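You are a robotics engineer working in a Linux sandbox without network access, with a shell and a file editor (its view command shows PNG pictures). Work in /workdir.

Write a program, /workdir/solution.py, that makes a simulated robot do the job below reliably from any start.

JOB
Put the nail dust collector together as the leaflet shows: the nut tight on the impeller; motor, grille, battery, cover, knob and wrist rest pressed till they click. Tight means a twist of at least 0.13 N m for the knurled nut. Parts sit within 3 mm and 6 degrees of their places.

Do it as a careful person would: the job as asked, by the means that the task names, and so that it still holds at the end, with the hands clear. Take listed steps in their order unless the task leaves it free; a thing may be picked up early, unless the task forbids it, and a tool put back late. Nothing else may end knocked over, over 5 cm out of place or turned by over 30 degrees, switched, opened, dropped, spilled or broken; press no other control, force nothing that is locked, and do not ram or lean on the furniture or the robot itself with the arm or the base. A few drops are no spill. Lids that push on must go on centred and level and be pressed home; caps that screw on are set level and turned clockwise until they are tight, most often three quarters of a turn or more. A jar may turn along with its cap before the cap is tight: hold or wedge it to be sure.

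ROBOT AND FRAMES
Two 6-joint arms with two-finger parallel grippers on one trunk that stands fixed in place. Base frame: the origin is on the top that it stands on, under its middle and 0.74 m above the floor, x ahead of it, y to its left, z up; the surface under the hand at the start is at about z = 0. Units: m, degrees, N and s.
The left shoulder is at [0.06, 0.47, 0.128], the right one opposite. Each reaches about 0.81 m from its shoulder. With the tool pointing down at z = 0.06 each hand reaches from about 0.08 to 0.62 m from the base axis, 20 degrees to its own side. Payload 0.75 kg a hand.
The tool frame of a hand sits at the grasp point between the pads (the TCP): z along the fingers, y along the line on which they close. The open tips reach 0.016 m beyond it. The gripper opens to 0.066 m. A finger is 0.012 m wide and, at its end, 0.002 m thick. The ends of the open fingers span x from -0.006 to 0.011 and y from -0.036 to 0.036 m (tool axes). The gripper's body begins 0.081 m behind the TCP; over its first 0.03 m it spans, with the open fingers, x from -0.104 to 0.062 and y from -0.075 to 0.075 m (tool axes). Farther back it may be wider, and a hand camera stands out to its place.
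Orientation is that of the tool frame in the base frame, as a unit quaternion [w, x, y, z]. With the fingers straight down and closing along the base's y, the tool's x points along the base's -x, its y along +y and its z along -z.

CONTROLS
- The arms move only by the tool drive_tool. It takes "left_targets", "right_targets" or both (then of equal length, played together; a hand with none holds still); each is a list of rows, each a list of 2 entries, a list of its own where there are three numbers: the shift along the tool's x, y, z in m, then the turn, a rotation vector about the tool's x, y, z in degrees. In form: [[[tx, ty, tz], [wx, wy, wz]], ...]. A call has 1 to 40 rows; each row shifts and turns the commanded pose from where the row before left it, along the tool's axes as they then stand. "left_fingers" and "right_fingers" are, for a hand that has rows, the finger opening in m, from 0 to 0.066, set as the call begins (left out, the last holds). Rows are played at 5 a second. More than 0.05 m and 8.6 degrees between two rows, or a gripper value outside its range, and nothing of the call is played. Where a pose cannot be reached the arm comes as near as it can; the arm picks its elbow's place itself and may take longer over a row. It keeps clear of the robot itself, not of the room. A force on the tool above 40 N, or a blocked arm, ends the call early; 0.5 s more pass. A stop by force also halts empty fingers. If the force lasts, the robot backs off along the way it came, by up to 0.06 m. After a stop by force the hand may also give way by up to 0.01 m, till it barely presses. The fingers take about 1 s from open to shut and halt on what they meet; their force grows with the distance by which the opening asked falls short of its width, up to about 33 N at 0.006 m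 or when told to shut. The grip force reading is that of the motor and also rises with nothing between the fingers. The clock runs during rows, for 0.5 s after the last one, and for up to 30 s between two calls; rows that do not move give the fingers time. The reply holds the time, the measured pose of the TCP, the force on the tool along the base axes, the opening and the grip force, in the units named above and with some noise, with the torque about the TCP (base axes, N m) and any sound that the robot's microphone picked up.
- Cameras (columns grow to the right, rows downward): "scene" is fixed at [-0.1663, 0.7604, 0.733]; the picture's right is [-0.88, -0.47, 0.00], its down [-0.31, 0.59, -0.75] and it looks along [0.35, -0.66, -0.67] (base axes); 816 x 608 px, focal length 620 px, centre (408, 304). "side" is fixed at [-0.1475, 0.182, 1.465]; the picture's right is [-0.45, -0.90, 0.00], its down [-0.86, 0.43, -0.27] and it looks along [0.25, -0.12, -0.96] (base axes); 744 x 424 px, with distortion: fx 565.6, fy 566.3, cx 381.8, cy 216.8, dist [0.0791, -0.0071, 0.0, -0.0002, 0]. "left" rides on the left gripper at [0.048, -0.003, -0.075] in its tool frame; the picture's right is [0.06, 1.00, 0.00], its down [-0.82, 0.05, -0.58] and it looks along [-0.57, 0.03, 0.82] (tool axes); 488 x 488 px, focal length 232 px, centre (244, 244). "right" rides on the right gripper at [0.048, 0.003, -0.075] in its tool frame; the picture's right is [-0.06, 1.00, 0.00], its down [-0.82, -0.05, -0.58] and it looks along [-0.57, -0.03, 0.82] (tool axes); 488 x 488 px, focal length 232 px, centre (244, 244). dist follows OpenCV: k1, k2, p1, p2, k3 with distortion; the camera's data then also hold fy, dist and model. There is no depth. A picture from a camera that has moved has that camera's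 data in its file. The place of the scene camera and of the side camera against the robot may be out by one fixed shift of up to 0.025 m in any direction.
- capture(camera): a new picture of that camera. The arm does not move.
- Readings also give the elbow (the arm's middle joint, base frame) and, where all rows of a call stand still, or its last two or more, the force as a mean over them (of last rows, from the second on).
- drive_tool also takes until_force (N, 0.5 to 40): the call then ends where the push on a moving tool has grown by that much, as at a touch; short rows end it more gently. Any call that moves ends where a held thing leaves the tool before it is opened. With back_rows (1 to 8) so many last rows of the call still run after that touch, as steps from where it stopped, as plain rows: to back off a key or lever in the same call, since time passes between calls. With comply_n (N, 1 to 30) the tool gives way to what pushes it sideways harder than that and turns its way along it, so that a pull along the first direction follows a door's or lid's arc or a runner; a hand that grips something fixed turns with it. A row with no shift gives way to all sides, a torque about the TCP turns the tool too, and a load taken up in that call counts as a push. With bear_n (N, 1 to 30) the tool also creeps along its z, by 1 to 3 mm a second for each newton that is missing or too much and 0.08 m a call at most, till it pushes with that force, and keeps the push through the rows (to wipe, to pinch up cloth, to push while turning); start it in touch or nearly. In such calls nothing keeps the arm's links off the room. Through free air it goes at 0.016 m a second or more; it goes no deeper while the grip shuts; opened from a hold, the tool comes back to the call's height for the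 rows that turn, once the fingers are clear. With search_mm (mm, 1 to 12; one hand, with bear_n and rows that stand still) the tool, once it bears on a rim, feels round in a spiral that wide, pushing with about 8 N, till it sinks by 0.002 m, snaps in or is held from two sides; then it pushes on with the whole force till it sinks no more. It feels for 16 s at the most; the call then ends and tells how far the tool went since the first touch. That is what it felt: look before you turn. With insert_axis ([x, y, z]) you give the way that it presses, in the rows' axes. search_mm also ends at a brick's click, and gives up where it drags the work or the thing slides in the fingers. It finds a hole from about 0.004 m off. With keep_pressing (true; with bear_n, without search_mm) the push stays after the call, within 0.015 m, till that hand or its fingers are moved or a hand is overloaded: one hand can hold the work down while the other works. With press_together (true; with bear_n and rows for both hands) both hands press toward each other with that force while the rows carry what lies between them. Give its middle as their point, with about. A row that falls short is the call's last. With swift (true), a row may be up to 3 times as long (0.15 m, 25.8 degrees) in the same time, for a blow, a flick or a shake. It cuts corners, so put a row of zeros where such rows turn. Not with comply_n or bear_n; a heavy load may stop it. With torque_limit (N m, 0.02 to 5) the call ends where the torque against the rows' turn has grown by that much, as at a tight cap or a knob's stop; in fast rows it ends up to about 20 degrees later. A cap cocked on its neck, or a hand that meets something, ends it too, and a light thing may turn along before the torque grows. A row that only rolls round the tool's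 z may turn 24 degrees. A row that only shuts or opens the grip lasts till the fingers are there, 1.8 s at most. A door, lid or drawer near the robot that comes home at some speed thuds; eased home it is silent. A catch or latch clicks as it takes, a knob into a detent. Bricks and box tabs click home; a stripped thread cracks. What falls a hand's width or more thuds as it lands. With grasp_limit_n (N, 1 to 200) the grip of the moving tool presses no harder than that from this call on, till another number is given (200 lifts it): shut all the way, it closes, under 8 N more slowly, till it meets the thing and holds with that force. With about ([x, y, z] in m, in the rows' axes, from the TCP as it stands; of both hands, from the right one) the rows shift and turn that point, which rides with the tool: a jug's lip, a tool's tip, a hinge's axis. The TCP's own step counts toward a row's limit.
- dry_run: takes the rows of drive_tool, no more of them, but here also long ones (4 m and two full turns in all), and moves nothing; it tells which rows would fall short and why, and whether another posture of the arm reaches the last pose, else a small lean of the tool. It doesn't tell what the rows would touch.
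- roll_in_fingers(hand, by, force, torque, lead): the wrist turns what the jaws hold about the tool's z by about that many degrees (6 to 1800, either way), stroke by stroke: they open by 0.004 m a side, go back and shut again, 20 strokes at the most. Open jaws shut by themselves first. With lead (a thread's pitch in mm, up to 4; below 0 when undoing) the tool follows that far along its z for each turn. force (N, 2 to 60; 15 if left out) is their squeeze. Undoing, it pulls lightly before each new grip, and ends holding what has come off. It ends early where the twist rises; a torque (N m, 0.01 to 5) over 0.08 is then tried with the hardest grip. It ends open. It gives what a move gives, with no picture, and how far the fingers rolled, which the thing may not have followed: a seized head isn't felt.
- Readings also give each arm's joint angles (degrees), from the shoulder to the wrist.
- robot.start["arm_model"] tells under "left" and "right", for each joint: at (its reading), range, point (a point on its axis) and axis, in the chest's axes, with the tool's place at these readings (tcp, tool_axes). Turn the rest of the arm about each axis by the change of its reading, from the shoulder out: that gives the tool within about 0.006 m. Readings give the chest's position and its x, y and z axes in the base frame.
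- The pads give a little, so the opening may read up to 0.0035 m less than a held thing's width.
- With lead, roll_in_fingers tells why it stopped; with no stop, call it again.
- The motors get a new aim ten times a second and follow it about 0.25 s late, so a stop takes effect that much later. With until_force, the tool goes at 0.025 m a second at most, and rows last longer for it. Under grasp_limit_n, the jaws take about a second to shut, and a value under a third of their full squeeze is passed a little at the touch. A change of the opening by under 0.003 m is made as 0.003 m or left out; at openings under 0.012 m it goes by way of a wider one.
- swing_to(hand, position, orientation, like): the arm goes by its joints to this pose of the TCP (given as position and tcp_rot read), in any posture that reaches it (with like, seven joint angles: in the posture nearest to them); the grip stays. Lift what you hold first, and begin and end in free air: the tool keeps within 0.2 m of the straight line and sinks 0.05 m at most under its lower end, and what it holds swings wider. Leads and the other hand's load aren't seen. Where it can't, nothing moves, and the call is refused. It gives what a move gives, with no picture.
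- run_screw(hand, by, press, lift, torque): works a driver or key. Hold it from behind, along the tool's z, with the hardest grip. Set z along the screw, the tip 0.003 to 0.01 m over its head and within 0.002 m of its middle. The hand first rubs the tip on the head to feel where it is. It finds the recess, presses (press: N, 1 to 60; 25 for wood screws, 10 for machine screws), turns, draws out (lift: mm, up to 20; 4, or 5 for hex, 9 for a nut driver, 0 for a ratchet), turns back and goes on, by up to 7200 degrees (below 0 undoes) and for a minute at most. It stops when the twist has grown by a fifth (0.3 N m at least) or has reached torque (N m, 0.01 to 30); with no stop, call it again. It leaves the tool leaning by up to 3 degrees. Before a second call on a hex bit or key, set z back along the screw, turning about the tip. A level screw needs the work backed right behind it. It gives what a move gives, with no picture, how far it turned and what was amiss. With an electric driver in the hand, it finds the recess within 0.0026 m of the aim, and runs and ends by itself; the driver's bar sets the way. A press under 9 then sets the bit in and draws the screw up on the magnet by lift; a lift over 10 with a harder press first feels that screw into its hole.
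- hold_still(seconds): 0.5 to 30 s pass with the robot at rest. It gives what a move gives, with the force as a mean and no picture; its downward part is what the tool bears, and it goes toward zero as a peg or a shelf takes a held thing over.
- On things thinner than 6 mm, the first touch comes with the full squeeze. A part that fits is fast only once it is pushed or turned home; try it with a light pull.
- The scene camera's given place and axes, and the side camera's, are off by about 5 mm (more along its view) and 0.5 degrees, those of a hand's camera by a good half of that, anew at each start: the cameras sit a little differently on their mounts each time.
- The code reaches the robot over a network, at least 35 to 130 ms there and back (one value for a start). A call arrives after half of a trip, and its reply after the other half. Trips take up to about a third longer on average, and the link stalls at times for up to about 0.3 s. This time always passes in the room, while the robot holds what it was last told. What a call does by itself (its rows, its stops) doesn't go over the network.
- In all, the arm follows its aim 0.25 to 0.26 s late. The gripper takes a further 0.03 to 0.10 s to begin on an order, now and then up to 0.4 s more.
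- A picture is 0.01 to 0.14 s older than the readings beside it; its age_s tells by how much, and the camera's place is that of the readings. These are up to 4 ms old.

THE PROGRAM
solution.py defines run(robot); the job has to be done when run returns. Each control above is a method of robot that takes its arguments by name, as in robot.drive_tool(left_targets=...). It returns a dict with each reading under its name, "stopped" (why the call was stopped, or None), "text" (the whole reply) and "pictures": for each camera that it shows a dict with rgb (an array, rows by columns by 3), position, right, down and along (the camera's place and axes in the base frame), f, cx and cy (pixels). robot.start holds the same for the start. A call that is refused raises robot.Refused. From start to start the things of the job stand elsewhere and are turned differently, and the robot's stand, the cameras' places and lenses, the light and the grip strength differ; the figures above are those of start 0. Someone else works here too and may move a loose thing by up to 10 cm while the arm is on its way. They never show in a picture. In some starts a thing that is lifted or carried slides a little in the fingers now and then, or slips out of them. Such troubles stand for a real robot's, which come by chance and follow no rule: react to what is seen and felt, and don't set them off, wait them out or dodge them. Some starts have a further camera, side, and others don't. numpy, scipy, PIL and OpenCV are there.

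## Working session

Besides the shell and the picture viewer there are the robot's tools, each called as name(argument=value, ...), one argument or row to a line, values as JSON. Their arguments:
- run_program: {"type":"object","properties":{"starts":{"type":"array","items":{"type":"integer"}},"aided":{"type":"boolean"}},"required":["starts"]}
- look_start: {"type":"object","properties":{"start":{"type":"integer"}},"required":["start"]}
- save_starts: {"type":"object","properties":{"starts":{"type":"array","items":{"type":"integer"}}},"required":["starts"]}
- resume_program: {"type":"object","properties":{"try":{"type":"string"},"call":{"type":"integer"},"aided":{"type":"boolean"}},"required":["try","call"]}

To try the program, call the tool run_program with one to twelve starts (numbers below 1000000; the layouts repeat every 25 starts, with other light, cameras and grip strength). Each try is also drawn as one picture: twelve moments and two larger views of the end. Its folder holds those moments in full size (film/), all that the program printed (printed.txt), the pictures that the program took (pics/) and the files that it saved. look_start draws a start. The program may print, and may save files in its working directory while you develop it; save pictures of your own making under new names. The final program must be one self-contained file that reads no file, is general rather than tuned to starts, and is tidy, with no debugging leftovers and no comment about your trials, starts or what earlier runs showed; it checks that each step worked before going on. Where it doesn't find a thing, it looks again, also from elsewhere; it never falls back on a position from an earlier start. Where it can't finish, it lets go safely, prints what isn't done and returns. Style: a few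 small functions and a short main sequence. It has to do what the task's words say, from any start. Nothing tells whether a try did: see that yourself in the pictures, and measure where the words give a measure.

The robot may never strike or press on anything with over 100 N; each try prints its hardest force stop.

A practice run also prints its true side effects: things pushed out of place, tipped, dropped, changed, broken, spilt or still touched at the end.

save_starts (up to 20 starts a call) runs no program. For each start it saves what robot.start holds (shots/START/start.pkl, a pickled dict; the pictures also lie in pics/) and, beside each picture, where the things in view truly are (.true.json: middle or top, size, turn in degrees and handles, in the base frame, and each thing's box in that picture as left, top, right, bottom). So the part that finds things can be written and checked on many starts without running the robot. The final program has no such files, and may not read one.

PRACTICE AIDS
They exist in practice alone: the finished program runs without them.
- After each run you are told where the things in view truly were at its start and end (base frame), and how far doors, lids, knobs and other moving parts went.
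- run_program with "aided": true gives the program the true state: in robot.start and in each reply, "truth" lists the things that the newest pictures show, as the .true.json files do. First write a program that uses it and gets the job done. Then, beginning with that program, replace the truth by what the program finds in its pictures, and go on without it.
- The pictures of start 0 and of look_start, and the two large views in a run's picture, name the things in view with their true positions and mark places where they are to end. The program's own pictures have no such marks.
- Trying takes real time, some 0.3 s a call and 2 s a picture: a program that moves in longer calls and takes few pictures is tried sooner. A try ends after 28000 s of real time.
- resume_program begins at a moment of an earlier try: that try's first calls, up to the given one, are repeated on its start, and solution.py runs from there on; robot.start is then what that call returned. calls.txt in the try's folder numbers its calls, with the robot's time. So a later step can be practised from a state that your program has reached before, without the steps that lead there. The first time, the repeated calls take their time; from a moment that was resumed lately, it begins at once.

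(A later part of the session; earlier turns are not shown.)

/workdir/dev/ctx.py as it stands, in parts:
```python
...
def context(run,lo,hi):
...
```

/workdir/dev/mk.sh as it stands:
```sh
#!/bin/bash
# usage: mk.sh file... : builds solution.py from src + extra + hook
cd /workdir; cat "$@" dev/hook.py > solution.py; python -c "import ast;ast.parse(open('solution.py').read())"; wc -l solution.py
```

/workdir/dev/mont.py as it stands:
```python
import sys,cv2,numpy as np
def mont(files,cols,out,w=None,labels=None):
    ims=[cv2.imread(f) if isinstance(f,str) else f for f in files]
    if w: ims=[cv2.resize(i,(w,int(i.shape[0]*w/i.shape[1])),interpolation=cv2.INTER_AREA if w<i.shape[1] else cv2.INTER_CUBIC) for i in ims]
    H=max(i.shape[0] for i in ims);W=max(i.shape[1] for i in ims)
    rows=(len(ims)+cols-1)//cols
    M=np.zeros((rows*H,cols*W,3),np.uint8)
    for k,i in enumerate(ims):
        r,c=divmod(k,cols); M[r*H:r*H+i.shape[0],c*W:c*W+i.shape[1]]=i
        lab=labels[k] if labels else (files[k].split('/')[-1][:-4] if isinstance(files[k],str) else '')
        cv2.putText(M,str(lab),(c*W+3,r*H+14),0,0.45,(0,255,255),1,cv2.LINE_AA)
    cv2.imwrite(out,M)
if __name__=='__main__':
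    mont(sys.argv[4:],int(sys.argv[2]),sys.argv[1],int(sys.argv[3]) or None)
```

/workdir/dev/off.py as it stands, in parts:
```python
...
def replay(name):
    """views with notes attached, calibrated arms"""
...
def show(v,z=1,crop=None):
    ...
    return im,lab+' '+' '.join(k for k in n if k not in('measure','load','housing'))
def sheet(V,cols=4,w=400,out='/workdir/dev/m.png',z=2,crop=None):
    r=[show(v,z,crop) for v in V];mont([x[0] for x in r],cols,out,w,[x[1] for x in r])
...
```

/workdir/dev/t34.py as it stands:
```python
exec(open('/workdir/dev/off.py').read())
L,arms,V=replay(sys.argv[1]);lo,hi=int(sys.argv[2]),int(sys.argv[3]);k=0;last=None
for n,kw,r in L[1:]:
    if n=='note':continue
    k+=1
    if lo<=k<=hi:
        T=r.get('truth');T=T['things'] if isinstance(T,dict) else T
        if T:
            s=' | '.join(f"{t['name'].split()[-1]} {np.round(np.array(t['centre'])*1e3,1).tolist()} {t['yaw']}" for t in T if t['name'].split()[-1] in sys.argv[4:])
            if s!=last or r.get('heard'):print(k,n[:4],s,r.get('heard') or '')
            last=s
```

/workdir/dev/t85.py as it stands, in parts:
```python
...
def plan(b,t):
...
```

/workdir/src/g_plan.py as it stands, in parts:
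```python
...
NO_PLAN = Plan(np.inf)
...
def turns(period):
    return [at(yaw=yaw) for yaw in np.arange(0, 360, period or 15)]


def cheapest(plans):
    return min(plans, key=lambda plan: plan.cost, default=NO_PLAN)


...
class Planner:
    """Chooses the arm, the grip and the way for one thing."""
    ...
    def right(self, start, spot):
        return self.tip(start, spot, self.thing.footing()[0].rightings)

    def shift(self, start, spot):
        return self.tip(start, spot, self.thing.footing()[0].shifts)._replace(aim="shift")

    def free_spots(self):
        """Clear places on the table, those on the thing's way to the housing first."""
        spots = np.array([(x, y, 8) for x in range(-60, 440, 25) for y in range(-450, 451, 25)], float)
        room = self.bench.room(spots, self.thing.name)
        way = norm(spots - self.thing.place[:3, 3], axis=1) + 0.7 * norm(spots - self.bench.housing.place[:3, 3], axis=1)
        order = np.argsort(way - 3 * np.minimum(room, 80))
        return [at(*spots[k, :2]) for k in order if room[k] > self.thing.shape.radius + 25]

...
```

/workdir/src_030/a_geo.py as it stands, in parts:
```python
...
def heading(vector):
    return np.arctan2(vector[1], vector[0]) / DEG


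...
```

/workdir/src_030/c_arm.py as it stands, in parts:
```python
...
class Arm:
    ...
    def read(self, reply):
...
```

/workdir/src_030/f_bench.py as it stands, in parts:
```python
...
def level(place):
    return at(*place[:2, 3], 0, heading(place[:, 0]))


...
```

```bash
cd /workdir; python dev/calls.py 031_start11 232 246; python dev/calls.py 031_start15 130 137; python dev/t34.py 031_start15 100 139 rest;  python dev/t34.py 031_start11 224 250 rest; python - <<'E'
exec(open('/workdir/dev/off.py').read())
ims=[];labs=[]
for run,lo,hi in (('031_start15',129,139),('031_start11',236,246),('031_start4',57,63),('031_start1',80,86)):
    L,arms,V=replay(run)
    for v in V:
        if lo<=v.call<=hi:
            im,l=show(v,1);ims.append(im);labs.append(run[4:]+' '+l)
mont(ims,4,'/workdir/dev/m.png',375,labs)
E
```

```text
232 r 3 1.2s tips [ 296.8 -213.7   25.3] z [-0.3 -0.4] q5 23 F [0.7, 0.9, -2.1] T -0.07 o 35.9 0.1  
233 r 3 1.2s tips [ 297.3 -212.9   26.6] z [-0.  -0.1] q5 23 F [3.8, 4.8, -0.6] T -0.07 o 35.9 0.0  
    measure rest m0.48 [ 291.1 -202.2   19.1] [0.4 0.  0.2] [-0.  -0.  -0.1] 
    pick {'name': 'rest', 'err': array([ 1.54,  0.19,  0.38,  0.  , -0.  ,  0.  ])}
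235 r 6 2.4s tips [ 297.4 -213.2   26.8] z [-0.  -0.1] q5 23 F [3.3, 3.2, -0.4] T -0.11 o 26.9 32.7 right_fingers=0.0 grasp_limit_n=200  
    load rest m0.62 [ 0.1  0.1 -0.8] [-0.   0.5  0.1]
237 r 11 3.1s tips [ 294.6 -215.3  109.8] z [-0.7 -0.7] q5 22 F [-1.3, -1.0, -4.0] T 0.01 o 26.9 33.1  
    load rest m0.63 [-2.1  0.9 -4.5] [-0.  -1.1 -0.2]
239 r 14 3.7s tips [ 417.6 -448.8  118.6] z [  0.2 -48.2] q5 44 F [-6.3, -2.4, -0.3] T 0.13 o 26.9 33.2  
    load rest m0.71 [ 1.6 -0.2  2.2] [-0.   2.9  0.1]
241 r 9 2.7s tips [ 417.  -451.2   43.3] z [  2.4 -48.5] q5 54 F [1.1, 0.5, 1.8] T -0.08 o 26.9 33.3  
242 r 8 2.2s tips [ 416.6 -453.5   26.4] z [  2.9 -48.8] q5 56 F [0.7, 1.1, 4.9] T -0.01 o 26.5 32.9  
243 r 3 1.4s tips [ 416.  -453.2   24.6] z [  2.8 -48.6] q5 57 F [0.7, 1.8, 2.1] T 0.07 o 38.4 1.0 right_fingers=0.038 grasp_limit_n=200  
244 r 10 2.6s tips [ 411.3 -378.3   73.9] z [  2.8 -48.8] q5 52 F [-5.0, -3.8, 1.0] T 0.02 o 38.4 0.0  
245 r 15 3.8s tips [ 417.7 -448.8   95.1] z [-0.3 -0. ] q5 5 F [6.7, 1.0, 0.2] T -0.06 o 65.9 0.1 right_fingers=0.066 grasp_limit_n=200  
    measure rest m0.96 [ 415.3 -440.9    1.3] [0.3 9.1 1.3] [-0.  -0.   1.2] 
130 r 9 2.5s tips [ 317.1 -469.7  275.3] z [-9.7  0.5] q5 -2 F [-3.7, 0.6, -4.3] T -0.04 o 66.0 0.0  
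131 r 9 2.5s tips [ 331.4 -473.4  158.8] z [0.7 0. ] q5 -1 F [5.2, -0.5, 1.4] T -0.01 o 66.0 0.2 right_fingers=0.066 grasp_limit_n=200  
133 r 8 31.4s tips [ 321.4 -416.5   95.5] z [0.1 0.2] q5 11 F [0.7, -0.7, 2.7] T 0.05 o 66.0 0.0 right_fingers=0.066 grasp_limit_n=200  
    measure rest m0.52 [ 323.2 -420.5    0.2] [ 5.1 -3.7  1.9] [-0.1 -0.1  0.1] 
    near {'found': (array([[   1.  ,   -0.  ,   -0.  ,  312.66],
       [  -0.  ,   -0.  ,   -1.  , -411.66],
       [   0.  ,    1.  ,   -0.  ,   19.77],
       [   0.  ,    0.  ,    0.  ,    1.  ]]), np.float64(0.6372894514135956), np.float64(0.22899503234795043))}
135 r 3 3.7s tips [ 323.4 -421.    93.7] z [-0.7 -0.4] q5 10 F [-4.3, -0.3, -1.3] T -0.09 o 66.0 0.0 right_fingers=0.066 grasp_limit_n=200  
    measure rest m0.50 [ 323.2 -420.2    0.1] [ 0.   0.3 -0.1] [-0.  0. -0.] 
    near {'found': (array([[   1.  ,    0.  ,   -0.  ,  311.99],
       [  -0.  ,   -0.  ,   -1.  , -411.59],
       [  -0.  ,    1.  ,   -0.  ,   20.57],
       [   0.  ,    0.  ,    0.  ,    1.  ]]), np.float64(0.7159409232918487), np.float64(0.2874849118658537))}
137 r 3 4.4s tips [ 312.7 -425.2  117.5] z [-0.6 -0.2] q5 9 F [-1.2, 0.2, -3.0] T 0.04 o 66.0 0.1 right_fingers=0.066 grasp_limit_n=200  
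100 capt rest [317.0, -452.0, 116.0] -60.0 
101 driv rest [322.0, -463.0, 91.0] 180.0 
102 driv rest [322.0, -421.0, 19.0] 179.0 
224 capt rest [306.0, -211.0, 19.0] 28.0 
237 driv rest [303.0, -214.0, 102.0] 28.0 
239 driv rest [429.0, -454.0, 111.0] 1.0 
241 driv rest [429.0, -456.0, 36.0] 3.0 
242 driv rest [428.0, -459.0, 19.0] 1.0 
243 driv rest [427.0, -453.0, 17.0] 2.0 
244 driv rest [426.0, -442.0, 13.0] 2.0 
```

View /workdir/dev/m.png

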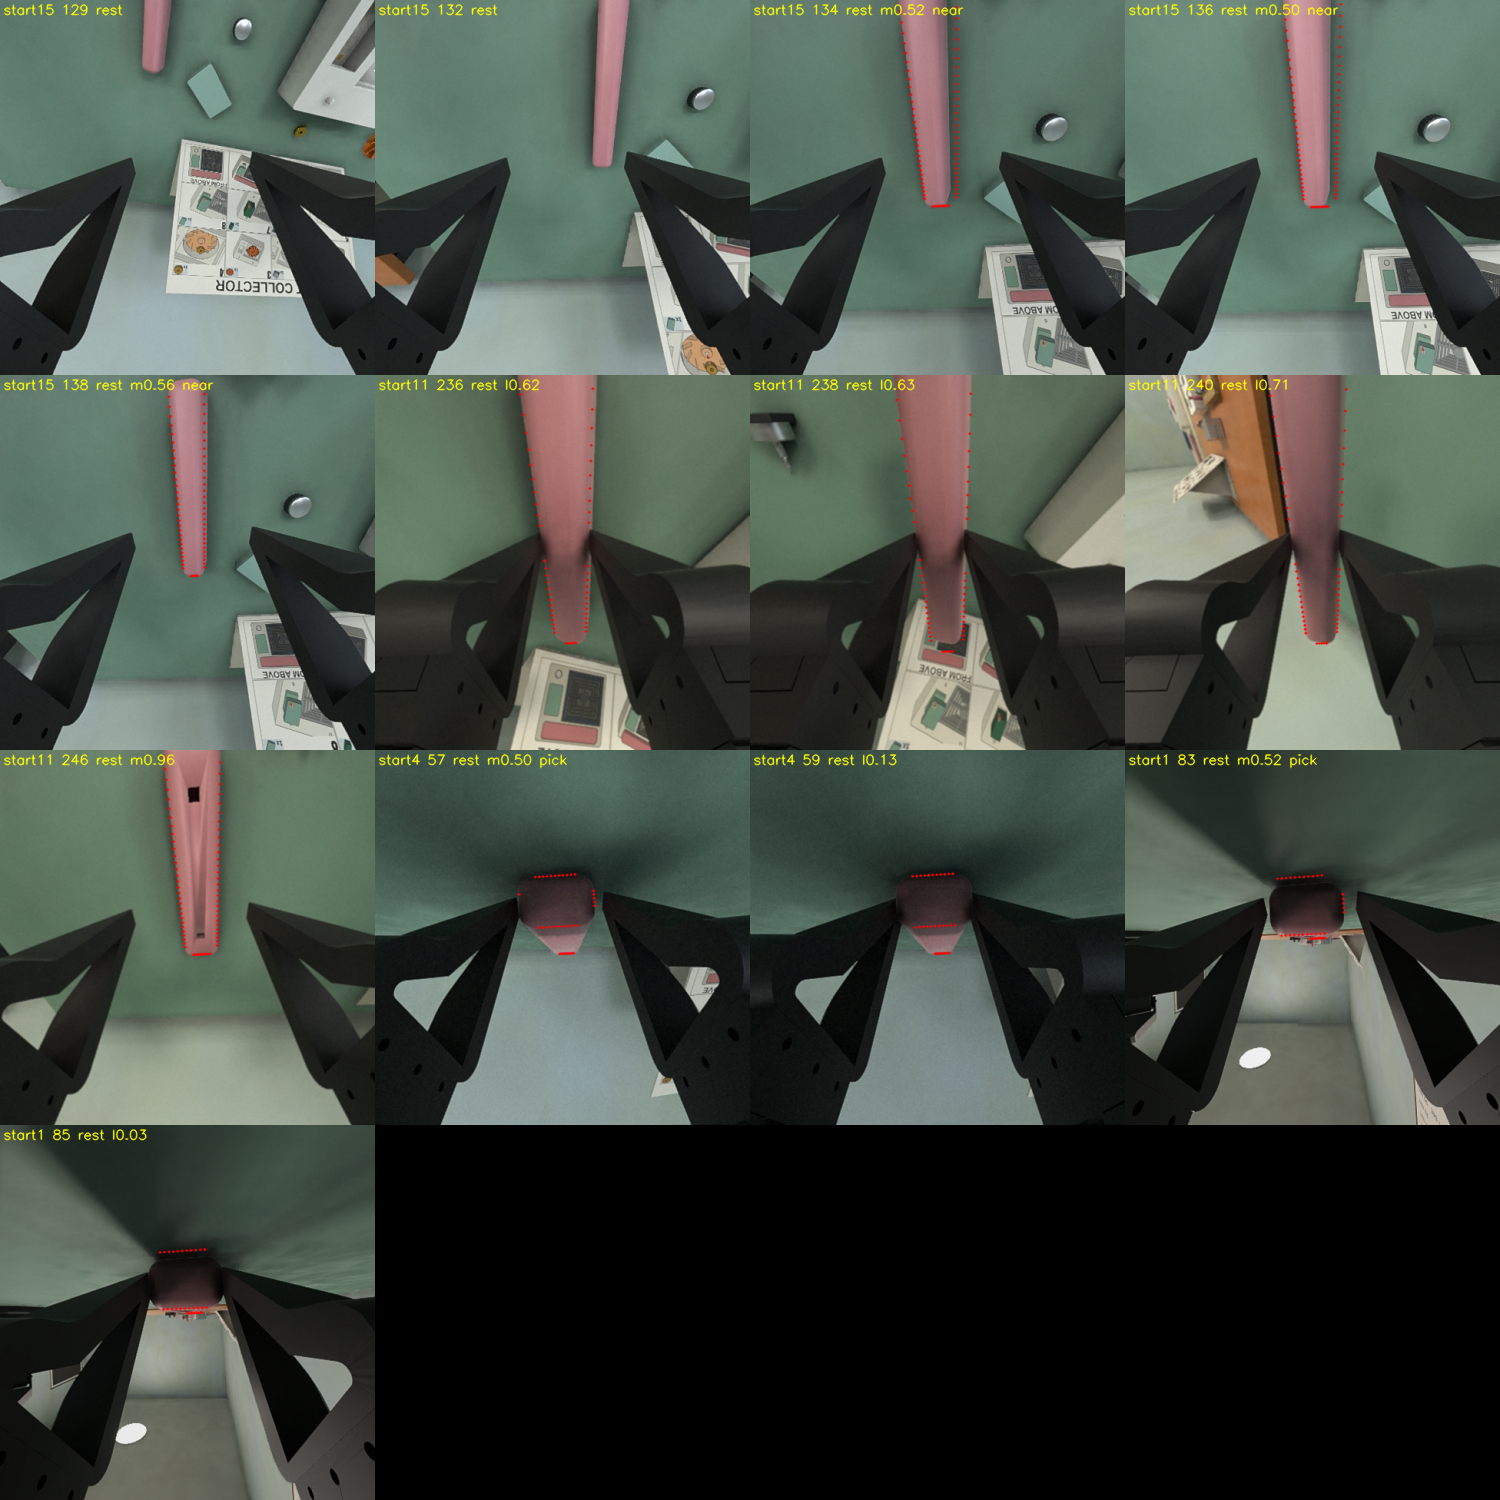

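```bash
cd /workdir; python - <<'E'
def sub(f,a,b):
    s=open(f).read();assert s.count(a)==1,(f,a,s.count(a));open(f,'w').write(s.replace(a,b))
sub('src/g_plan.py','return min(plans, key=lambda plan: plan.cost, default=NO_PLAN)','return min([NO_PLAN, *plans], key=lambda plan: plan.cost)')
E
cat > /tmp/a.py <<'E'
exec(open('/workdir/dev/ctx.py').read())
b,V,T=context('031_start11',246,246);t=b.things['rest'];t.place=V[0].notes['measure']['place'];t.inverted=True
P=Planner(b,t);S=P.free_spots();print(len(S))
for spot in S[:60:4]:
    p=P.shift(t.place,spot)
    print(spot[:2,3],round(p.cost,1),p.arm and round(heading(p.goal[:,0])),p.arm and round(P.right(p.goal,level(p.goal)).cost,1),[round(P.right(spot@s,spot@s).cost,1) for s in turns(30)[:6]])
E
python /tmp/a.py
```

```text
4
[ 415. -450.] 0.0 0 inf [inf, inf, np.float64(10.3), np.float64(9.8), np.float64(9.5), np.float64(11.9)]
```

```bash
cd /workdir; rm -rf src_032; cp -r src src_032; dev/mk.sh src/[a-i]*.py
```

```text
1693 solution.py
```

run_program(
  starts=[51,53,54,60,64,66,70,73],
  aided=true,
)

```text
start 51: the program ran to its end; ended at 1121 s after 498 calls; force stops 0; side effects: none; picture: runs/032_start51/film.png
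truly, at the start (base frame, m): fan impeller middle [0.399, 0.176, 0.006], turned 173.0 degrees; pleated filter middle [0.229, 0.186, 0.013], turned 11.0 degrees; fan motor middle [0.167, -0.239, 0.015], turned 165.0 degrees; knurled nut middle [0.444, 0.002, 0.005], turned 162.0 degrees; intake grille middle [0.355, 0.364, 0.009], turned -15.0 degrees; battery pack middle [0.083, -0.184, 0.021], turned 95.0 degrees; battery cover middle [0.299, -0.226, 0.008], turned -80.0 degrees; fan knob middle [0.116, -0.352, 0.008], turned 61.0 degrees; wrist rest middle [0.448, -0.341, 0.013], turned 53.0 degrees; dust collector housing middle [0.26, -0.05, 0.041], turned -90.0 degrees; dust collector leaflet middle [0.592, 0.015, 0.133], turned -96.0 degrees
truly, at the end (base frame, m): fan impeller middle [0.24, -0.019, 0.03], turned 143.0 degrees; pleated filter middle [0.24, -0.018, 0.061], turned 90.0 degrees; fan motor middle [0.24, -0.019, 0.026], turned 1.0 degrees; knurled nut middle [0.24, -0.019, 0.041], turned 117.0 degrees; intake grille middle [0.24, -0.019, 0.072], turned -90.0 degrees; battery pack middle [0.258, -0.12, 0.061], turned 90.0 degrees; battery cover middle [0.258, -0.12, 0.078], turned -90.0 degrees; fan knob middle [0.191, -0.12, 0.078], turned 61.0 degrees; wrist rest middle [0.331, -0.049, 0.083], turned 90.0 degrees

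motor r 8.3 stand 29 143; 
motor r 4.4 seat 29 182; tap [-0.5 -0.2 -5.8]; in [-0.4 0.1 -0.1]; p 18;  snap; 
impeller l 0.3 seat 23.4 238; tap [0.  1.1 -7.2]; in [0.  0.9 -1. ]; seen [0.3 0.5 -1.4] 1 0.7;  ; 
nut l 4.2 stand 24 315; 
nut l 2.4 seat 24 347; gauge [0.3 -0.8 -1.6]; tap [0.  0.2 -4.4]; 5; 1; -1; -2; -3; -3; -2; -1; -0; -2; -2; -1; 0; 2; 1; 1; 0; 0; 1; 0; -0; -0; -1; -1; -1 STALL; tighten [0.14 0.16 0.08 0.1  0.09 -0.06 0.08 0.11 0.16 0.2  0.18 0.19 0.18 0.22 0.24] 0.1 22.3;  ; 
filter l 0.5 seat 17.2 697; tap [0.4 0.4 -8.4]; in [0.5 -0.3 -0.6]; seen [0.4 -0.7 -0.7] 1 0.76;  ; 
grille l 0.3 seat 32.9 785; tap [-0.2 -1.1 -2.7]; in [0. -1.7 2.3]; SHOVE [0.4 -1.8 2.4] False; tap [0.2 0.6 -4.7]; in [0.2 0.5 0.2]; p 18; p 27; snap ; 
battery r 0.8 seat 38 903; tap [-1.3 -0.4 -5.8]; in [-0.4 0.3 4. ]; p 18;  snap; 
cover r 0.4 seat 45 971; tap [0.2 -0.5 -6.9]; in [0.5 0.5 0.9]; p 18; p 27;  snap; 
knob r 2.0 seat 24 1019; tap [-0.4 -0.9 -5.1]; in [-0.5 -0.2 3.1]; p 18;  snap; 
rest r 0.2 seat 38 1064; tap [-0.1 -0.7 -6.8]; in [-0.1 -0.8 0.5]; p 18; p 27;  snap; 
calls 498 time 1121 cpu 107 MB 367

start 53: the program ran to its end; ended at 990 s after 452 calls; force stops 0; side effects: none; picture: runs/032_start53/film.png
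truly, at the start (base frame, m): fan impeller middle [0.334, 0.3, 0.006], turned -1.0 degrees; pleated filter middle [0.085, 0.206, 0.013], turned -88.0 degrees; fan motor middle [0.141, -0.112, 0.015], turned 22.0 degrees; knurled nut middle [0.464, 0.025, 0.005], turned 128.0 degrees; intake grille middle [0.337, 0.495, 0.009], turned 74.0 degrees; battery pack middle [0.085, -0.034, 0.021], turned -8.0 degrees; battery cover middle [0.317, -0.239, 0.008], turned -41.0 degrees; fan knob middle [0.101, -0.223, 0.008], turned 29.0 degrees; wrist rest middle [0.421, -0.107, 0.013], turned 167.0 degrees; dust collector housing middle [0.31, 0.1, 0.041], turned -90.0 degrees; dust collector leaflet middle [0.654, 0.056, 0.133], turned -93.0 degrees
truly, at the end (base frame, m): fan impeller middle [0.29, 0.131, 0.03], turned -32.0 degrees; pleated filter middle [0.291, 0.131, 0.061], turned -90.0 degrees; fan motor middle [0.29, 0.131, 0.026], turned -1.0 degrees; knurled nut middle [0.29, 0.131, 0.041], turned 87.0 degrees; intake grille middle [0.29, 0.131, 0.072], turned 0.0 degrees; battery pack middle [0.307, 0.03, 0.061], turned -90.0 degrees; battery cover middle [0.308, 0.03, 0.078], turned -90.0 degrees; fan knob middle [0.241, 0.031, 0.078], turned 29.0 degrees; wrist rest middle [0.381, 0.101, 0.083], turned -90.0 degrees

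motor r 8.5 stand 29 137; 
motor l 5.2 seat 29 189; tap [-0.3 0.5 -4.8]; in [0.2 -0.3 0.9]; p 18; snap ; 
impeller l 0.3 seat 23.4 256; tap [-0.5 1. -7.7]; in [-0.5 -0.1 -1. ]; seen [-0.2 -0.6 -1.6] 0 0.75;  ; 
nut l 5.6 stand 24 315; 
nut l 2.1 seat 24 343; gauge [0.4 -0.6 -1.4]; tap [-0.  0.4 -4.2]; 4; -0; -0; -1; -1; -2; -1; -1; -1; -1; -0; -0; 0; 0; 0; 0; 0; 0; 0; 0; -1; -0; -0; -0; -1 STALL; tighten [0.18 0.19 0.18 0.2 0.21 0.21] 0.11 22.1;  ; 
filter l 0.0 seat 17.2 653; tap [0.  0.3 -6.8]; in [0.4 -0.2 -0.8]; seen [0.6 -0.6 -1.1] 1 0.82;  ; 
grille l 0.0 seat 32.9 692; tap [-0.6 0.6 -3.9]; in [-0.2 0.2 0.9]; p 18; p 27; snap ; 
battery r 5.6 seat 38 761; tap [3.  0.1 -7.5]; in [3.9 0.4 5.7]; SHOVE [0.5 -0.2 4. ] True; p 18;  snap; 
cover r 1.9 seat 45 818; tap [0.1 -0.1 -7.3]; in [0.9 0.8 0.6]; p 18;  snap; 
knob r 0.4 seat 24 861; tap [0.1 0.9 -2.9]; in [0.3 0.9 3.3]; p 18;  snap; 
rest r 5.1 seat 38 934; tap [-0.  0.3 -6.1]; in [0.2 1.1 2. ]; p 18; p 27;  snap; 
calls 452 time 990 cpu 112 MB 368

start 54: the program ran to its end; ended at 1286 s after 571 calls; force stops 0; side effects: none; picture: runs/032_start54/film.png
truly, at the start (base frame, m): fan impeller middle [0.226, 0.255, 0.006], turned -94.0 degrees; pleated filter middle [-0.036, 0.271, 0.013], turned -37.0 degrees; fan motor middle [0.093, -0.333, 0.015], turned 89.0 degrees; knurled nut middle [0.082, -0.102, 0.005], turned 160.0 degrees; intake grille middle [0.256, 0.433, 0.009], turned 25.0 degrees; battery pack middle [0.006, -0.273, 0.021], turned -72.0 degrees; battery cover middle [0.187, -0.217, 0.008], turned 5.0 degrees; fan knob middle [-0.094, -0.042, 0.008], turned 54.0 degrees; wrist rest middle [0.374, -0.237, 0.013], turned -173.0 degrees; dust collector leaflet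 middle [0.496, 0.126, 0.133], turned -94.0 degrees; dust collector housing middle [0.16, 0.05, 0.041], turned -90.0 degrees
truly, at the end (base frame, m): fan impeller middle [0.138, 0.078, 0.03], turned 79.0 degrees; pleated filter middle [0.139, 0.078, 0.061], turned 91.0 degrees; fan motor middle [0.138, 0.078, 0.026], turned 179.0 degrees; knurled nut middle [0.138, 0.078, 0.041], turned 143.0 degrees; intake grille middle [0.138, 0.078, 0.072], turned 1.0 degrees; battery pack middle [0.158, -0.023, 0.061], turned -89.0 degrees; battery cover middle [0.158, -0.023, 0.078], turned -89.0 degrees; fan knob middle [0.091, -0.024, 0.078], turned -51.0 degrees; wrist rest middle [0.23, 0.05, 0.083], turned -89.0 degrees; dust collector leaflet middle [0.496, 0.126, 0.133], turned -94.0 degrees

motor r 8.1 stand 29 136; Trouble with the motor: it slipped out of the fingers.

SEARCH; 
motor r 10.4 shift 6 261; 
motor r 8.2 stand 29 330; 
motor r 5.0 seat 29 371; tap [-0.4 -0.3 -4.7]; in [-0.3 0.  1.1]; p 18;  snap; 
impeller l 0.2 seat 23.4 442; tap [-0.4 0.9 -7.1]; in [-0. -0.2 0.1]; seen [0.1 -0.5 -1.6] 0 0.72;  ; 
nut r 2.9 seat 24 503; gauge [0.1 1.1 -2. ]; tap [0. -0.5 -3.9]; 4; -1; -3; -2; -4; -1; -1; 0; 1; 1; -1; -1; 1; 0; -1; -2; -2; 1; -1; -0; 1; 1; 4; 0; -1 STALL; tighten [0.13 0.15 0.11 0.07 0.06 0.  0.  0.02 0.08 0.13 0.13 0.13 0.17 0.19 0.22 0.02 0.1 0.22 0.25 0.22 0.29] 0.1 22.3; p 18; p 27;  popsnap; 
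filter l 0.3 seat 17.2 882; tap [-0.  0.2 -6.2]; in [0.2 -0.3 -0.4]; seen [0.4 -0.7 -0.8] 1 0.74;  ; 
grille l 0.1 seat 32.9 936; Trouble with the grille: it has been moved.

grille l 0.0 seat 32.9 951; tap [-0.4 -1.2 -2.7]; in [-0. -2.5 2. ]; SHOVE [0. -2.7 2.3] False; tap [-0.4 0.5 -3.5]; in [-0.4 0.6 1.4]; p 18; p 27; snap ; 
battery r 1.0 seat 38 1043; tap [-0.8 -0.3 -3.4]; in [-0.3 0.2 5.9]; p 18;  snap; 
cover r 0.5 seat 45 1092; tap [-0.5 -0.4 -5.1]; in [-0.  0.7 0.9]; p 18;  snap; 
knob r 1.4 seat 24 1163; tap [0.1 -0.4 -8.2]; in [0.1 0.2 1.5]; p 18;  snap; 
rest r 1.2 seat 38 1220; tap [-0.4 0.6 -2.1]; in [-0.4 1.7 2.1]; p 18; p 27;  snap; 
calls 571 time 1286 cpu 183 MB 367

start 60: the program ran to its end; ended at 979 s after 440 calls; force stops 0; side effects: none; picture: runs/032_start60/film.png
truly, at the start (base frame, m): fan impeller middle [0.355, 0.171, 0.006], turned 178.0 degrees; pleated filter middle [0.136, 0.132, 0.013], turned 65.0 degrees; fan motor middle [0.073, -0.164, 0.015], turned -52.0 degrees; knurled nut middle [0.557, -0.38, 0.005], turned 134.0 degrees; intake grille middle [0.285, 0.315, 0.009], turned -88.0 degrees; battery pack middle [0.36, -0.404, 0.021], turned -54.0 degrees; battery cover middle [0.259, -0.463, 0.008], turned -122.0 degrees; fan knob middle [0.461, -0.093, 0.008], turned 60.0 degrees; wrist rest middle [0.449, -0.343, 0.013], turned -80.0 degrees; dust collector housing middle [0.31, -0.1, 0.041], turned -90.0 degrees; dust collector leaflet middle [0.638, -0.085, 0.133], turned -90.0 degrees
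truly, at the end (base frame, m): fan impeller middle [0.289, -0.07, 0.03], turned 164.0 degrees; pleated filter middle [0.29, -0.07, 0.061], turned 90.0 degrees; fan motor middle [0.29, -0.07, 0.026], turned 0.0 degrees; intake grille middle [0.29, -0.07, 0.072], turned -90.0 degrees; battery pack middle [0.308, -0.171, 0.061], turned -90.0 degrees; battery cover middle [0.308, -0.171, 0.078], turned -90.0 degrees; fan knob middle [0.241, -0.171, 0.078], turned 90.0 degrees; wrist rest middle [0.381, -0.1, 0.083], turned -90.0 degrees; dust collector housing middle [0.31, -0.1, 0.041], turned -90.0 degrees

motor r 7.6 stand 29 139; 
motor r 4.4 seat 29 181; tap [-0.3 -0.3 -5.7]; in [-0.3 -0.4 0.2]; p 18;  snap; 
impeller l 1.8 seat 23.4 236; tap [-0.4 1.1 -7.1]; in [-0.1 -0.5 -0.9]; seen [-0.3 0.3 -1.7] 1 0.73;  ; 
nut r 2.2 seat 24 292; gauge [0.4 0.6 -1.4]; tap [0. -0.1 -4.3]; 7; 3; 2; 0; -1; -1; -1; -1; -1; -1; -1; -0; -0; -0; -0; -0; -0; -0; -0; -0; -0; -1; -1; -1; -1 STALL; tighten [0.09 0.09 0.12 0.03 0.05 0.08 0.14 0.11 0.16 0.15 0.18 0.19 0.22 0.24] 0.1 22.3;  ; 
filter l 1.6 seat 17.2 620; tap [-0.3 0.4 -8.5]; in [-0. -0.4 -0.4]; seen [0.4 -0.7 -1. ] 1 0.79;  ; 
grille l 1.7 seat 32.9 690; tap [0.1 -0.2 -5.1]; in [0.1 -0.3 -0.2]; p 18; p 27; snap ; 
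battery r 0.3 seat 38 771; tap [-1.5 -0.2 -5. ]; in [-0.7 0.3 3.6]; p 18;  snap; 
cover r 0.3 seat 45 823; tap [-0.5 -0.5 -6. ]; in [0.1 0.4 0.8]; p 18;  snap; 
knob r 0.5 seat 24 882; tap [-0.2 0.3 -5.4]; in [0.2 0.1 2.2]; p 18;  snap; 
rest r 0.6 seat 38 936; tap [-0.3 -1.1 -5.9]; in [0.2 -0.5 0.6]; p 18; p 27;  snap; 
calls 440 time 979 cpu 105 MB 365

start 64: the program ran to its end; ended at 2417 s after 1038 calls; force stops 0; side effects: none; picture: runs/032_start64/film.png
truly, at the start (base frame, m): fan impeller middle [0.409, 0.337, 0.006], turned 15.0 degrees; pleated filter middle [0.092, 0.223, 0.013], turned 166.0 degrees; fan motor middle [0.085, 0.052, 0.015], turned 161.0 degrees; knurled nut middle [0.23, -0.105, 0.005], turned 149.0 degrees; intake grille middle [0.358, 0.581, 0.009], turned -48.0 degrees; battery pack middle [0.478, 0.131, 0.021], turned 143.0 degrees; battery cover middle [0.296, -0.295, 0.008], turned -139.0 degrees; fan knob middle [0.299, -0.075, 0.008], turned -44.0 degrees; wrist rest middle [0.435, -0.162, 0.013], turned -89.0 degrees; dust collector housing middle [0.31, 0.1, 0.041], turned -90.0 degrees; dust collector leaflet middle [0.643, 0.118, 0.133], turned -92.0 degrees
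truly, at the end (base frame, m): fan impeller middle [0.29, 0.13, 0.03], turned -15.0 degrees; pleated filter middle [0.291, 0.13, 0.061], turned -90.0 degrees; fan motor middle [0.29, 0.13, 0.026], turned -1.0 degrees; knurled nut middle [0.29, 0.13, 0.041], turned 151.0 degrees; intake grille middle [0.29, 0.13, 0.072], turned -90.0 degrees; battery pack middle [0.195, 0.02, 0.019], turned 44.0 degrees; battery cover middle [0.296, -0.295, 0.008], turned -139.0 degrees; fan knob middle [0.299, -0.075, 0.008], turned -44.0 degrees; wrist rest middle [0.435, -0.162, 0.013], turned -89.0 degrees

motor r 13.0 stand 29 140; 
motor l 4.5 seat 29 189; tap [0.3 -1.1 -0.7]; in [0.4 -1.3 5.2]; SHOVE [0.4 -1.7 5. ] False; tap [-0.3 0.1 -5.4]; in [-0.4 0.  0.5]; p 18; snap ; 
impeller l 0.2 seat 23.4 280; tap [-0.6 0.8 -7.3]; in [0.1 0.5 -1. ]; seen [-0.4 -0.3 -1.8] 0 0.69;  ; 
nut r 2.5 stand 24 363; 
nut l 2.4 seat 24 404; gauge [0.5 -0.8 -1.7]; tap [-0.2 0.4 -4. ]; 5; 1; -0; -1; -1; -1; -1; -1; -1; -1; -1; -0; -0; -0; 0; 0; 0; 0; -0; 0; -0; -0; -0; -1; -0 STALL; tighten [0.23 0.25 0.22 0.24] 0.08 22.4;  ; 
filter l 0.2 seat 17.2 713; tap [-0.3 0.4 -4.7]; in [-0.1 -0.2 -0.6]; seen [0.6 -0.4 -0.9] 1 0.79;  ; 
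grille l 0.0 seat 32.9 766; tap [-0.5 1.3 -2.7]; in [-0.3 1.1 2.2]; SHOVE [-0.6 0.6 1.9] True; p 18; p 27; snap ; 
battery l 1.1 seat 38 818; Trouble with the battery: it slipped out of the fingers.
seen [-1.2 -1.6 2.9] 2 0.52; p 18; p 27; p 35; poke [-6.  4.1 27.2]; seen [-0.6 -4.3 6.2] 2 0.54; Trouble with the battery: it does not sit in its place.

battery l 1.1 stand 38 912; Trouble with the battery: it slipped out of the fingers.

SEARCH; 
battery l 0.3 seat 38 1028; tap [2.2 0.8 4.5]; tap [-1.9 -0.4 7.2]; tap [-2.2 -0.9 7.5]; tap [-1.1 -0.8 5.5]; p 18; p 27; p 35; search; Trouble with the battery: it does not go in.

SEARCH; 
battery l 0.3 seat 38 1398; Trouble with the battery: it slipped out of the fingers.

SEARCH; 
battery r 2.9 seat 38 1526; Trouble with the battery: it slipped out of the fingers.

SEARCH; 
battery l 4.0 stand 38 1651; 
battery l 0.3 seat 38 1685; tap [0.7 -1.2 4.5]; tap [-1.7 0.7 6.4]; tap [0.8 -1.  4.6]; tap [-1.8 -0.5 6.3]; p 18; p 27; p 35; search; Trouble with the battery: it does not go in.

SEARCH; 
battery l 0.3 seat 38 2030; Trouble with the battery: it has been moved.

battery r 3.8 seat 38 2054; tap [-0.4 -0.7 1.4]; tap [-2.5 0.8 1.6]; tap [-2.  0.4 2. ]; tap [3.7 0.1 1.1]; p 18; p 27; p 35; search; Trouble with the battery: it lies askew in the fingers.

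battery l 5.6 stand 38 2308; Trouble with the battery: it slipped out of the fingers.

SEARCH; Trouble with the battery: no hand can get at it.
Not done: battery, cover, knob, rest (it is nowhere within reach).

calls 1038 time 2417 cpu 289 MB 361

start 66: the program ran to its end; ended at 1072 s after 500 calls; force stops 0; side effects: none; picture: runs/032_start66/film.png
truly, at the start (base frame, m): fan impeller middle [0.385, 0.309, 0.006], turned -94.0 degrees; pleated filter middle [0.207, 0.285, 0.013], turned 95.0 degrees; fan motor middle [0.123, 0.014, 0.015], turned 179.0 degrees; knurled nut middle [0.187, -0.086, 0.005], turned 118.0 degrees; intake grille middle [0.38, 0.501, 0.009], turned 62.0 degrees; battery pack middle [0.354, -0.28, 0.021], turned -73.0 degrees; battery cover middle [0.287, -0.168, 0.008], turned -150.0 degrees; fan knob middle [0.389, -0.145, 0.008], turned 106.0 degrees; wrist rest middle [0.473, -0.096, 0.013], turned 87.0 degrees; dust collector housing middle [0.31, 0.05, 0.041], turned -90.0 degrees; dust collector leaflet middle [0.623, 0.05, 0.133], turned -86.0 degrees
truly, at the end (base frame, m): fan impeller middle [0.29, 0.081, 0.03], turned -136.0 degrees; pleated filter middle [0.29, 0.081, 0.061], turned 90.0 degrees; fan motor middle [0.29, 0.081, 0.026], turned -179.0 degrees; knurled nut middle [0.29, 0.081, 0.041], turned 150.0 degrees; intake grille middle [0.29, 0.081, 0.072], turned 0.0 degrees; battery pack middle [0.308, -0.02, 0.062], turned -90.0 degrees; battery cover middle [0.308, -0.02, 0.078], turned 90.0 degrees; fan knob middle [0.241, -0.02, 0.078], turned 137.0 degrees; wrist rest middle [0.381, 0.051, 0.083], turned 90.0 degrees

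motor l 9.7 stand 29 146; 
motor l 4.4 seat 29 196; tap [-0.1 0.1 -5.9]; in [-0. -0.1 -0. ]; p 18; snap ; 
impeller l 0.2 seat 23.4 255; tap [-0.4 1. -8.1]; in [-0.1 0.2 -0.9]; seen [-0.4 -0.2 -1.7] 1 0.77;  ; 
nut r 2.1 stand 24 309; 
nut l 2.1 seat 24 348; gauge [0.4 -0.7 -1.6]; tap [-0.1 0.3 -3.9]; 7; 2; 2; 1; 0; -0; -1; -1; -1; -1; -1; -1; -1; -1; -0; -0; 0; 0; 0; 1; 0; -0; -0; -0; -0 STALL; tighten [0.15 0.18 0.13 0.18 0.15 0.2 0.25 0.25] 0.07 22.6;  ; 
filter l 0.0 seat 17.2 668; tap [-0.3 0.3 -6.8]; in [0.3 0.2 -0.6]; seen [0.2 0.8 -0.2] 2 0.75;  ; 
grille l 0.0 seat 32.9 718; tap [0.6 -0.4 0. ]; in [1.8 -2.  5.2]; SHOVE [1.8 -1.6 4.9] False; tap [-0.6 0.8 -0.1]; in [0.1 -0.1 -0.3]; p 18; p 27; snap ; 
battery r 0.6 seat 38 794; tap [-0.7 -0.3 -3.5]; in [0.5 -0.1 6.1]; p 18;  snap; 
cover r 0.8 seat 45 867; tap [-0.2 -0.6 -7.3]; in [0.1 0.1 1. ]; p 18;  snap; 
knob r 0.0 seat 24 909; tap [-0.2 -0. -4.1]; in [0.1 0.4 1. ]; p 18;  snap; 
rest r 3.2 seat 38 955; tap [1.2 1. 0.7]; tap [1.3 -1.1 -1.9]; tap [0.9 -0.6 -0.9]; tap [0.8 -1.7 -6.6]; in [1.3 -1.  2.4]; p 18; p 27;  snap; 
calls 500 time 1072 cpu 99 MB 367

start 70: the program ran to its end; ended at 1326 s after 594 calls; force stops 0; side effects: none; picture: runs/032_start70/film.png
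truly, at the start (base frame, m): fan impeller middle [0.32, 0.168, 0.006], turned -63.0 degrees; pleated filter middle [0.116, 0.245, 0.013], turned 8.0 degrees; fan motor middle [0.526, -0.29, 0.015], turned 137.0 degrees; knurled nut middle [0.096, -0.349, 0.005], turned 90.0 degrees; intake grille middle [0.5, 0.353, 0.009], turned 76.0 degrees; battery pack middle [0.421, -0.011, 0.021], turned -127.0 degrees; battery cover middle [0.419, -0.161, 0.008], turned 90.0 degrees; fan knob middle [0.019, -0.316, 0.008], turned -28.0 degrees; wrist rest middle [0.284, -0.319, 0.013], turned -81.0 degrees; dust collector housing middle [0.26, -0.05, 0.041], turned -90.0 degrees; dust collector leaflet middle [0.583, -0.027, 0.133], turned -89.0 degrees
truly, at the end (base frame, m): fan impeller middle [0.239, -0.021, 0.03], turned -92.0 degrees; pleated filter middle [0.239, -0.021, 0.061], turned 90.0 degrees; fan motor middle [0.239, -0.021, 0.026], turned -1.0 degrees; knurled nut middle [0.239, -0.021, 0.041], turned 68.0 degrees; intake grille middle [0.239, -0.021, 0.072], turned 0.0 degrees; battery pack middle [0.258, -0.122, 0.061], turned -90.0 degrees; battery cover middle [0.258, -0.122, 0.078], turned 91.0 degrees; fan knob middle [0.191, -0.122, 0.078], turned -59.0 degrees; wrist rest middle [0.33, -0.05, 0.083], turned -90.0 degrees

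motor r 10.1 shift 29 142; 
motor r 7.5 stand 29 202; 
motor r 4.5 seat 29 246; tap [-0.5 -0.5 -3.7]; in [-0.2 0.1 2.2]; p 18;  snap; 
impeller l 0.3 seat 23.4 326; tap [-0.5 -0.4 -5.1]; in [-0.2 0.1 -0.3]; seen [0.2 -0.1 -1.6] 1 0.73;  ; 
nut r 4.3 stand 24 392; 
nut r 2.3 seat 24 422; gauge [0.4 1.3 -2.5]; tap [-0.2 -0.6 -3.6]; 3; -1; -2; -2; -2; -2; -2; -2; -1; -0; -0; -0; 1; 1; 1; 1; 0; -0; -0; -0; -0; -0; -1; -1; -1 STALL; tighten [0.16 0.2 0.06 0.11 0.22 0.21 0.22 0.22] 0.08 22.8; p 18;  popsnap; 
filter l 0.4 seat 17.2 743; Trouble with the filter: it has been moved.

filter l 0.4 seat 17.2 757; tap [0.1 0. -3.3]; in [0.1 -0.5 -0. ]; seen [0.5 -0.8 -0.5] 1 0.75;  ; 
grille l 0.3 seat 32.9 832; tap [-0.1 0.8 -3.6]; in [0. 0.3 1.2]; p 18; p 27; snap ; 
battery l 5.1 stand 38 891; Trouble with the battery: it slipped out of the fingers.

SEARCH; 
battery r 2.8 seat 38 1002; tap [-0.4 -0.3 -6.7]; in [-0.1 -0.2 3.1]; p 18;  snap; 
cover r 0.4 seat 45 1052; tap [-0.4 -0.3 -5.7]; in [0.1 0.2 1.6]; p 18;  snap; 
knob r 0.0 seat 24 1119; tap [-0.6 -0.2 -3.7]; in [-0.1 0.4 0.8]; p 18;  snap; 
rest r 0.4 seat 38 1163; Trouble with the rest: it slipped out of the fingers.

SEARCH; 
rest r 0.3 seat 38 1257; tap [-0.5 0.2 -5.6]; in [-0.4 0.5 0.9]; p 18; p 27;  snap; 
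calls 594 time 1326 cpu 162 MB 366

start 73: the program ran to its end; ended at 1161 s after 507 calls; force stops 0; side effects: none; picture: runs/032_start73/film.png
truly, at the start (base frame, m): fan impeller middle [0.357, 0.303, 0.006], turned -93.0 degrees; pleated filter middle [0.008, 0.193, 0.013], turned -57.0 degrees; fan motor middle [0.271, -0.156, 0.015], turned 102.0 degrees; knurled nut middle [-0.082, 0.042, 0.005], turned -68.0 degrees; intake grille middle [0.283, 0.492, 0.009], turned -108.0 degrees; battery pack middle [0.373, 0.187, 0.021], turned 22.0 degrees; battery cover middle [0.121, -0.211, 0.008], turned 66.0 degrees; fan knob middle [0.272, -0.039, 0.008], turned 144.0 degrees; wrist rest middle [0.384, -0.058, 0.013], turned -115.0 degrees; dust collector housing middle [0.21, 0.1, 0.041], turned -90.0 degrees; dust collector leaflet middle [0.563, 0.132, 0.133], turned -89.0 degrees
truly, at the end (base frame, m): fan impeller middle [0.19, 0.132, 0.03], turned -135.0 degrees; pleated filter middle [0.19, 0.131, 0.061], turned -90.0 degrees; fan motor middle [0.19, 0.131, 0.026], turned -179.0 degrees; knurled nut middle [0.19, 0.131, 0.041], turned 48.0 degrees; intake grille middle [0.19, 0.131, 0.072], turned 180.0 degrees; battery pack middle [0.208, 0.03, 0.061], turned 90.0 degrees; battery cover middle [0.208, 0.03, 0.078], turned -90.0 degrees; fan knob middle [0.141, 0.03, 0.078], turned 139.0 degrees; wrist rest middle [0.281, 0.101, 0.083], turned -90.0 degrees

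motor l 8.3 stand 29 148; 
motor r 5.6 seat 29 195; tap [0.7 0.1 -1.1]; in [0.7 0. 4.8]; SHOVE [0.7 -0.  4.8] False; tap [0.8 1.2 -5.7]; in [0.6 1.5 0. ]; p 18;  snap; 
impeller l 0.3 seat 23.4 282; tap [-0.3 1. -7.4]; in [-0.1 0.8 -1.3]; seen [-0.2 0.3 -1.3] 1 0.71;  ; 
nut l 6.0 stand 24 343; 
nut l 3.0 seat 24 381; gauge [0.3 -0.9 -1.8]; tap [-0.1 0.3 -4.2]; 3; -0; -2; -2; -2; -1; -1; -0; -0; 0; 0; 0; 0; 0; 0; 0; 0; -0; 0; -0; -0; -0; -0; -1; -1 STALL; tighten [0.12 0.12 0.22 0.18 0.28 0.29] 0.11 22.4;  ; 
filter l 0.2 seat 17.2 707; tap [-0.2 0.8 -5.8]; in [-0.1 0.7 -1.4]; seen [-0.2 -0.8 -1.1] 1 0.75;  ; 
grille l 0.0 seat 32.9 764; tap [-0.5 0.7 -3.7]; in [-0.1 0.1 1.2]; p 18; p 27; snap ; 
battery l 0.4 seat 38 824; tap [-0.8 -0.1 -5.1]; in [-0.1 -0.  6. ]; p 18; snap ; 
cover r 1.1 seat 45 891; tap [-0.2 0.4 -7.2]; in [-0.2 0.5 1.8]; p 18;  snap; 
knob l 1.0 seat 24 954; tap [-0.2 -0.7 -4.4]; in [-0.1 -0.9 0.5]; p 18; snap ; 
rest r 2.6 seat 38 1012; tap [-0.  1.3 -0.5]; tap [0.1 -0.9 -5.5]; in [0.1 -0.8 0.8]; p 18; p 27;  snap; 
calls 507 time 1161 cpu 110 MB 362
```

```bash
cd /workdir && ls && wc -l src/*.py && cat runs/032_start64/marks.txt | tail -150
```

```text
dev
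pics
runs
shots
solution.py
src
src_016
src_021
src_023
src_024
src_026
src_029
src_030
src_032
start0
  143 src/a_geo.py
  173 src/b_parts.py
  264 src/c_arm.py
  177 src/d_see.py
  148 src/e_find.py
  187 src/f_bench.py
  131 src/g_plan.py
  175 src/h_work.py
  261 src/i_fit.py
 1659 total
48 motor
65 motor
84 over motor
117 impeller
132 over impeller
159 nut
178 nut
190 over nut
292 filter
306 over filter
321 grille
333 over grille
350 battery
364 over battery
394 battery
410 battery
455 over battery
561 battery
616 battery
665 battery
716 battery
731 over battery
828 battery
875 battery
891 over battery
988 battery
1004 battery
1035 battery
```

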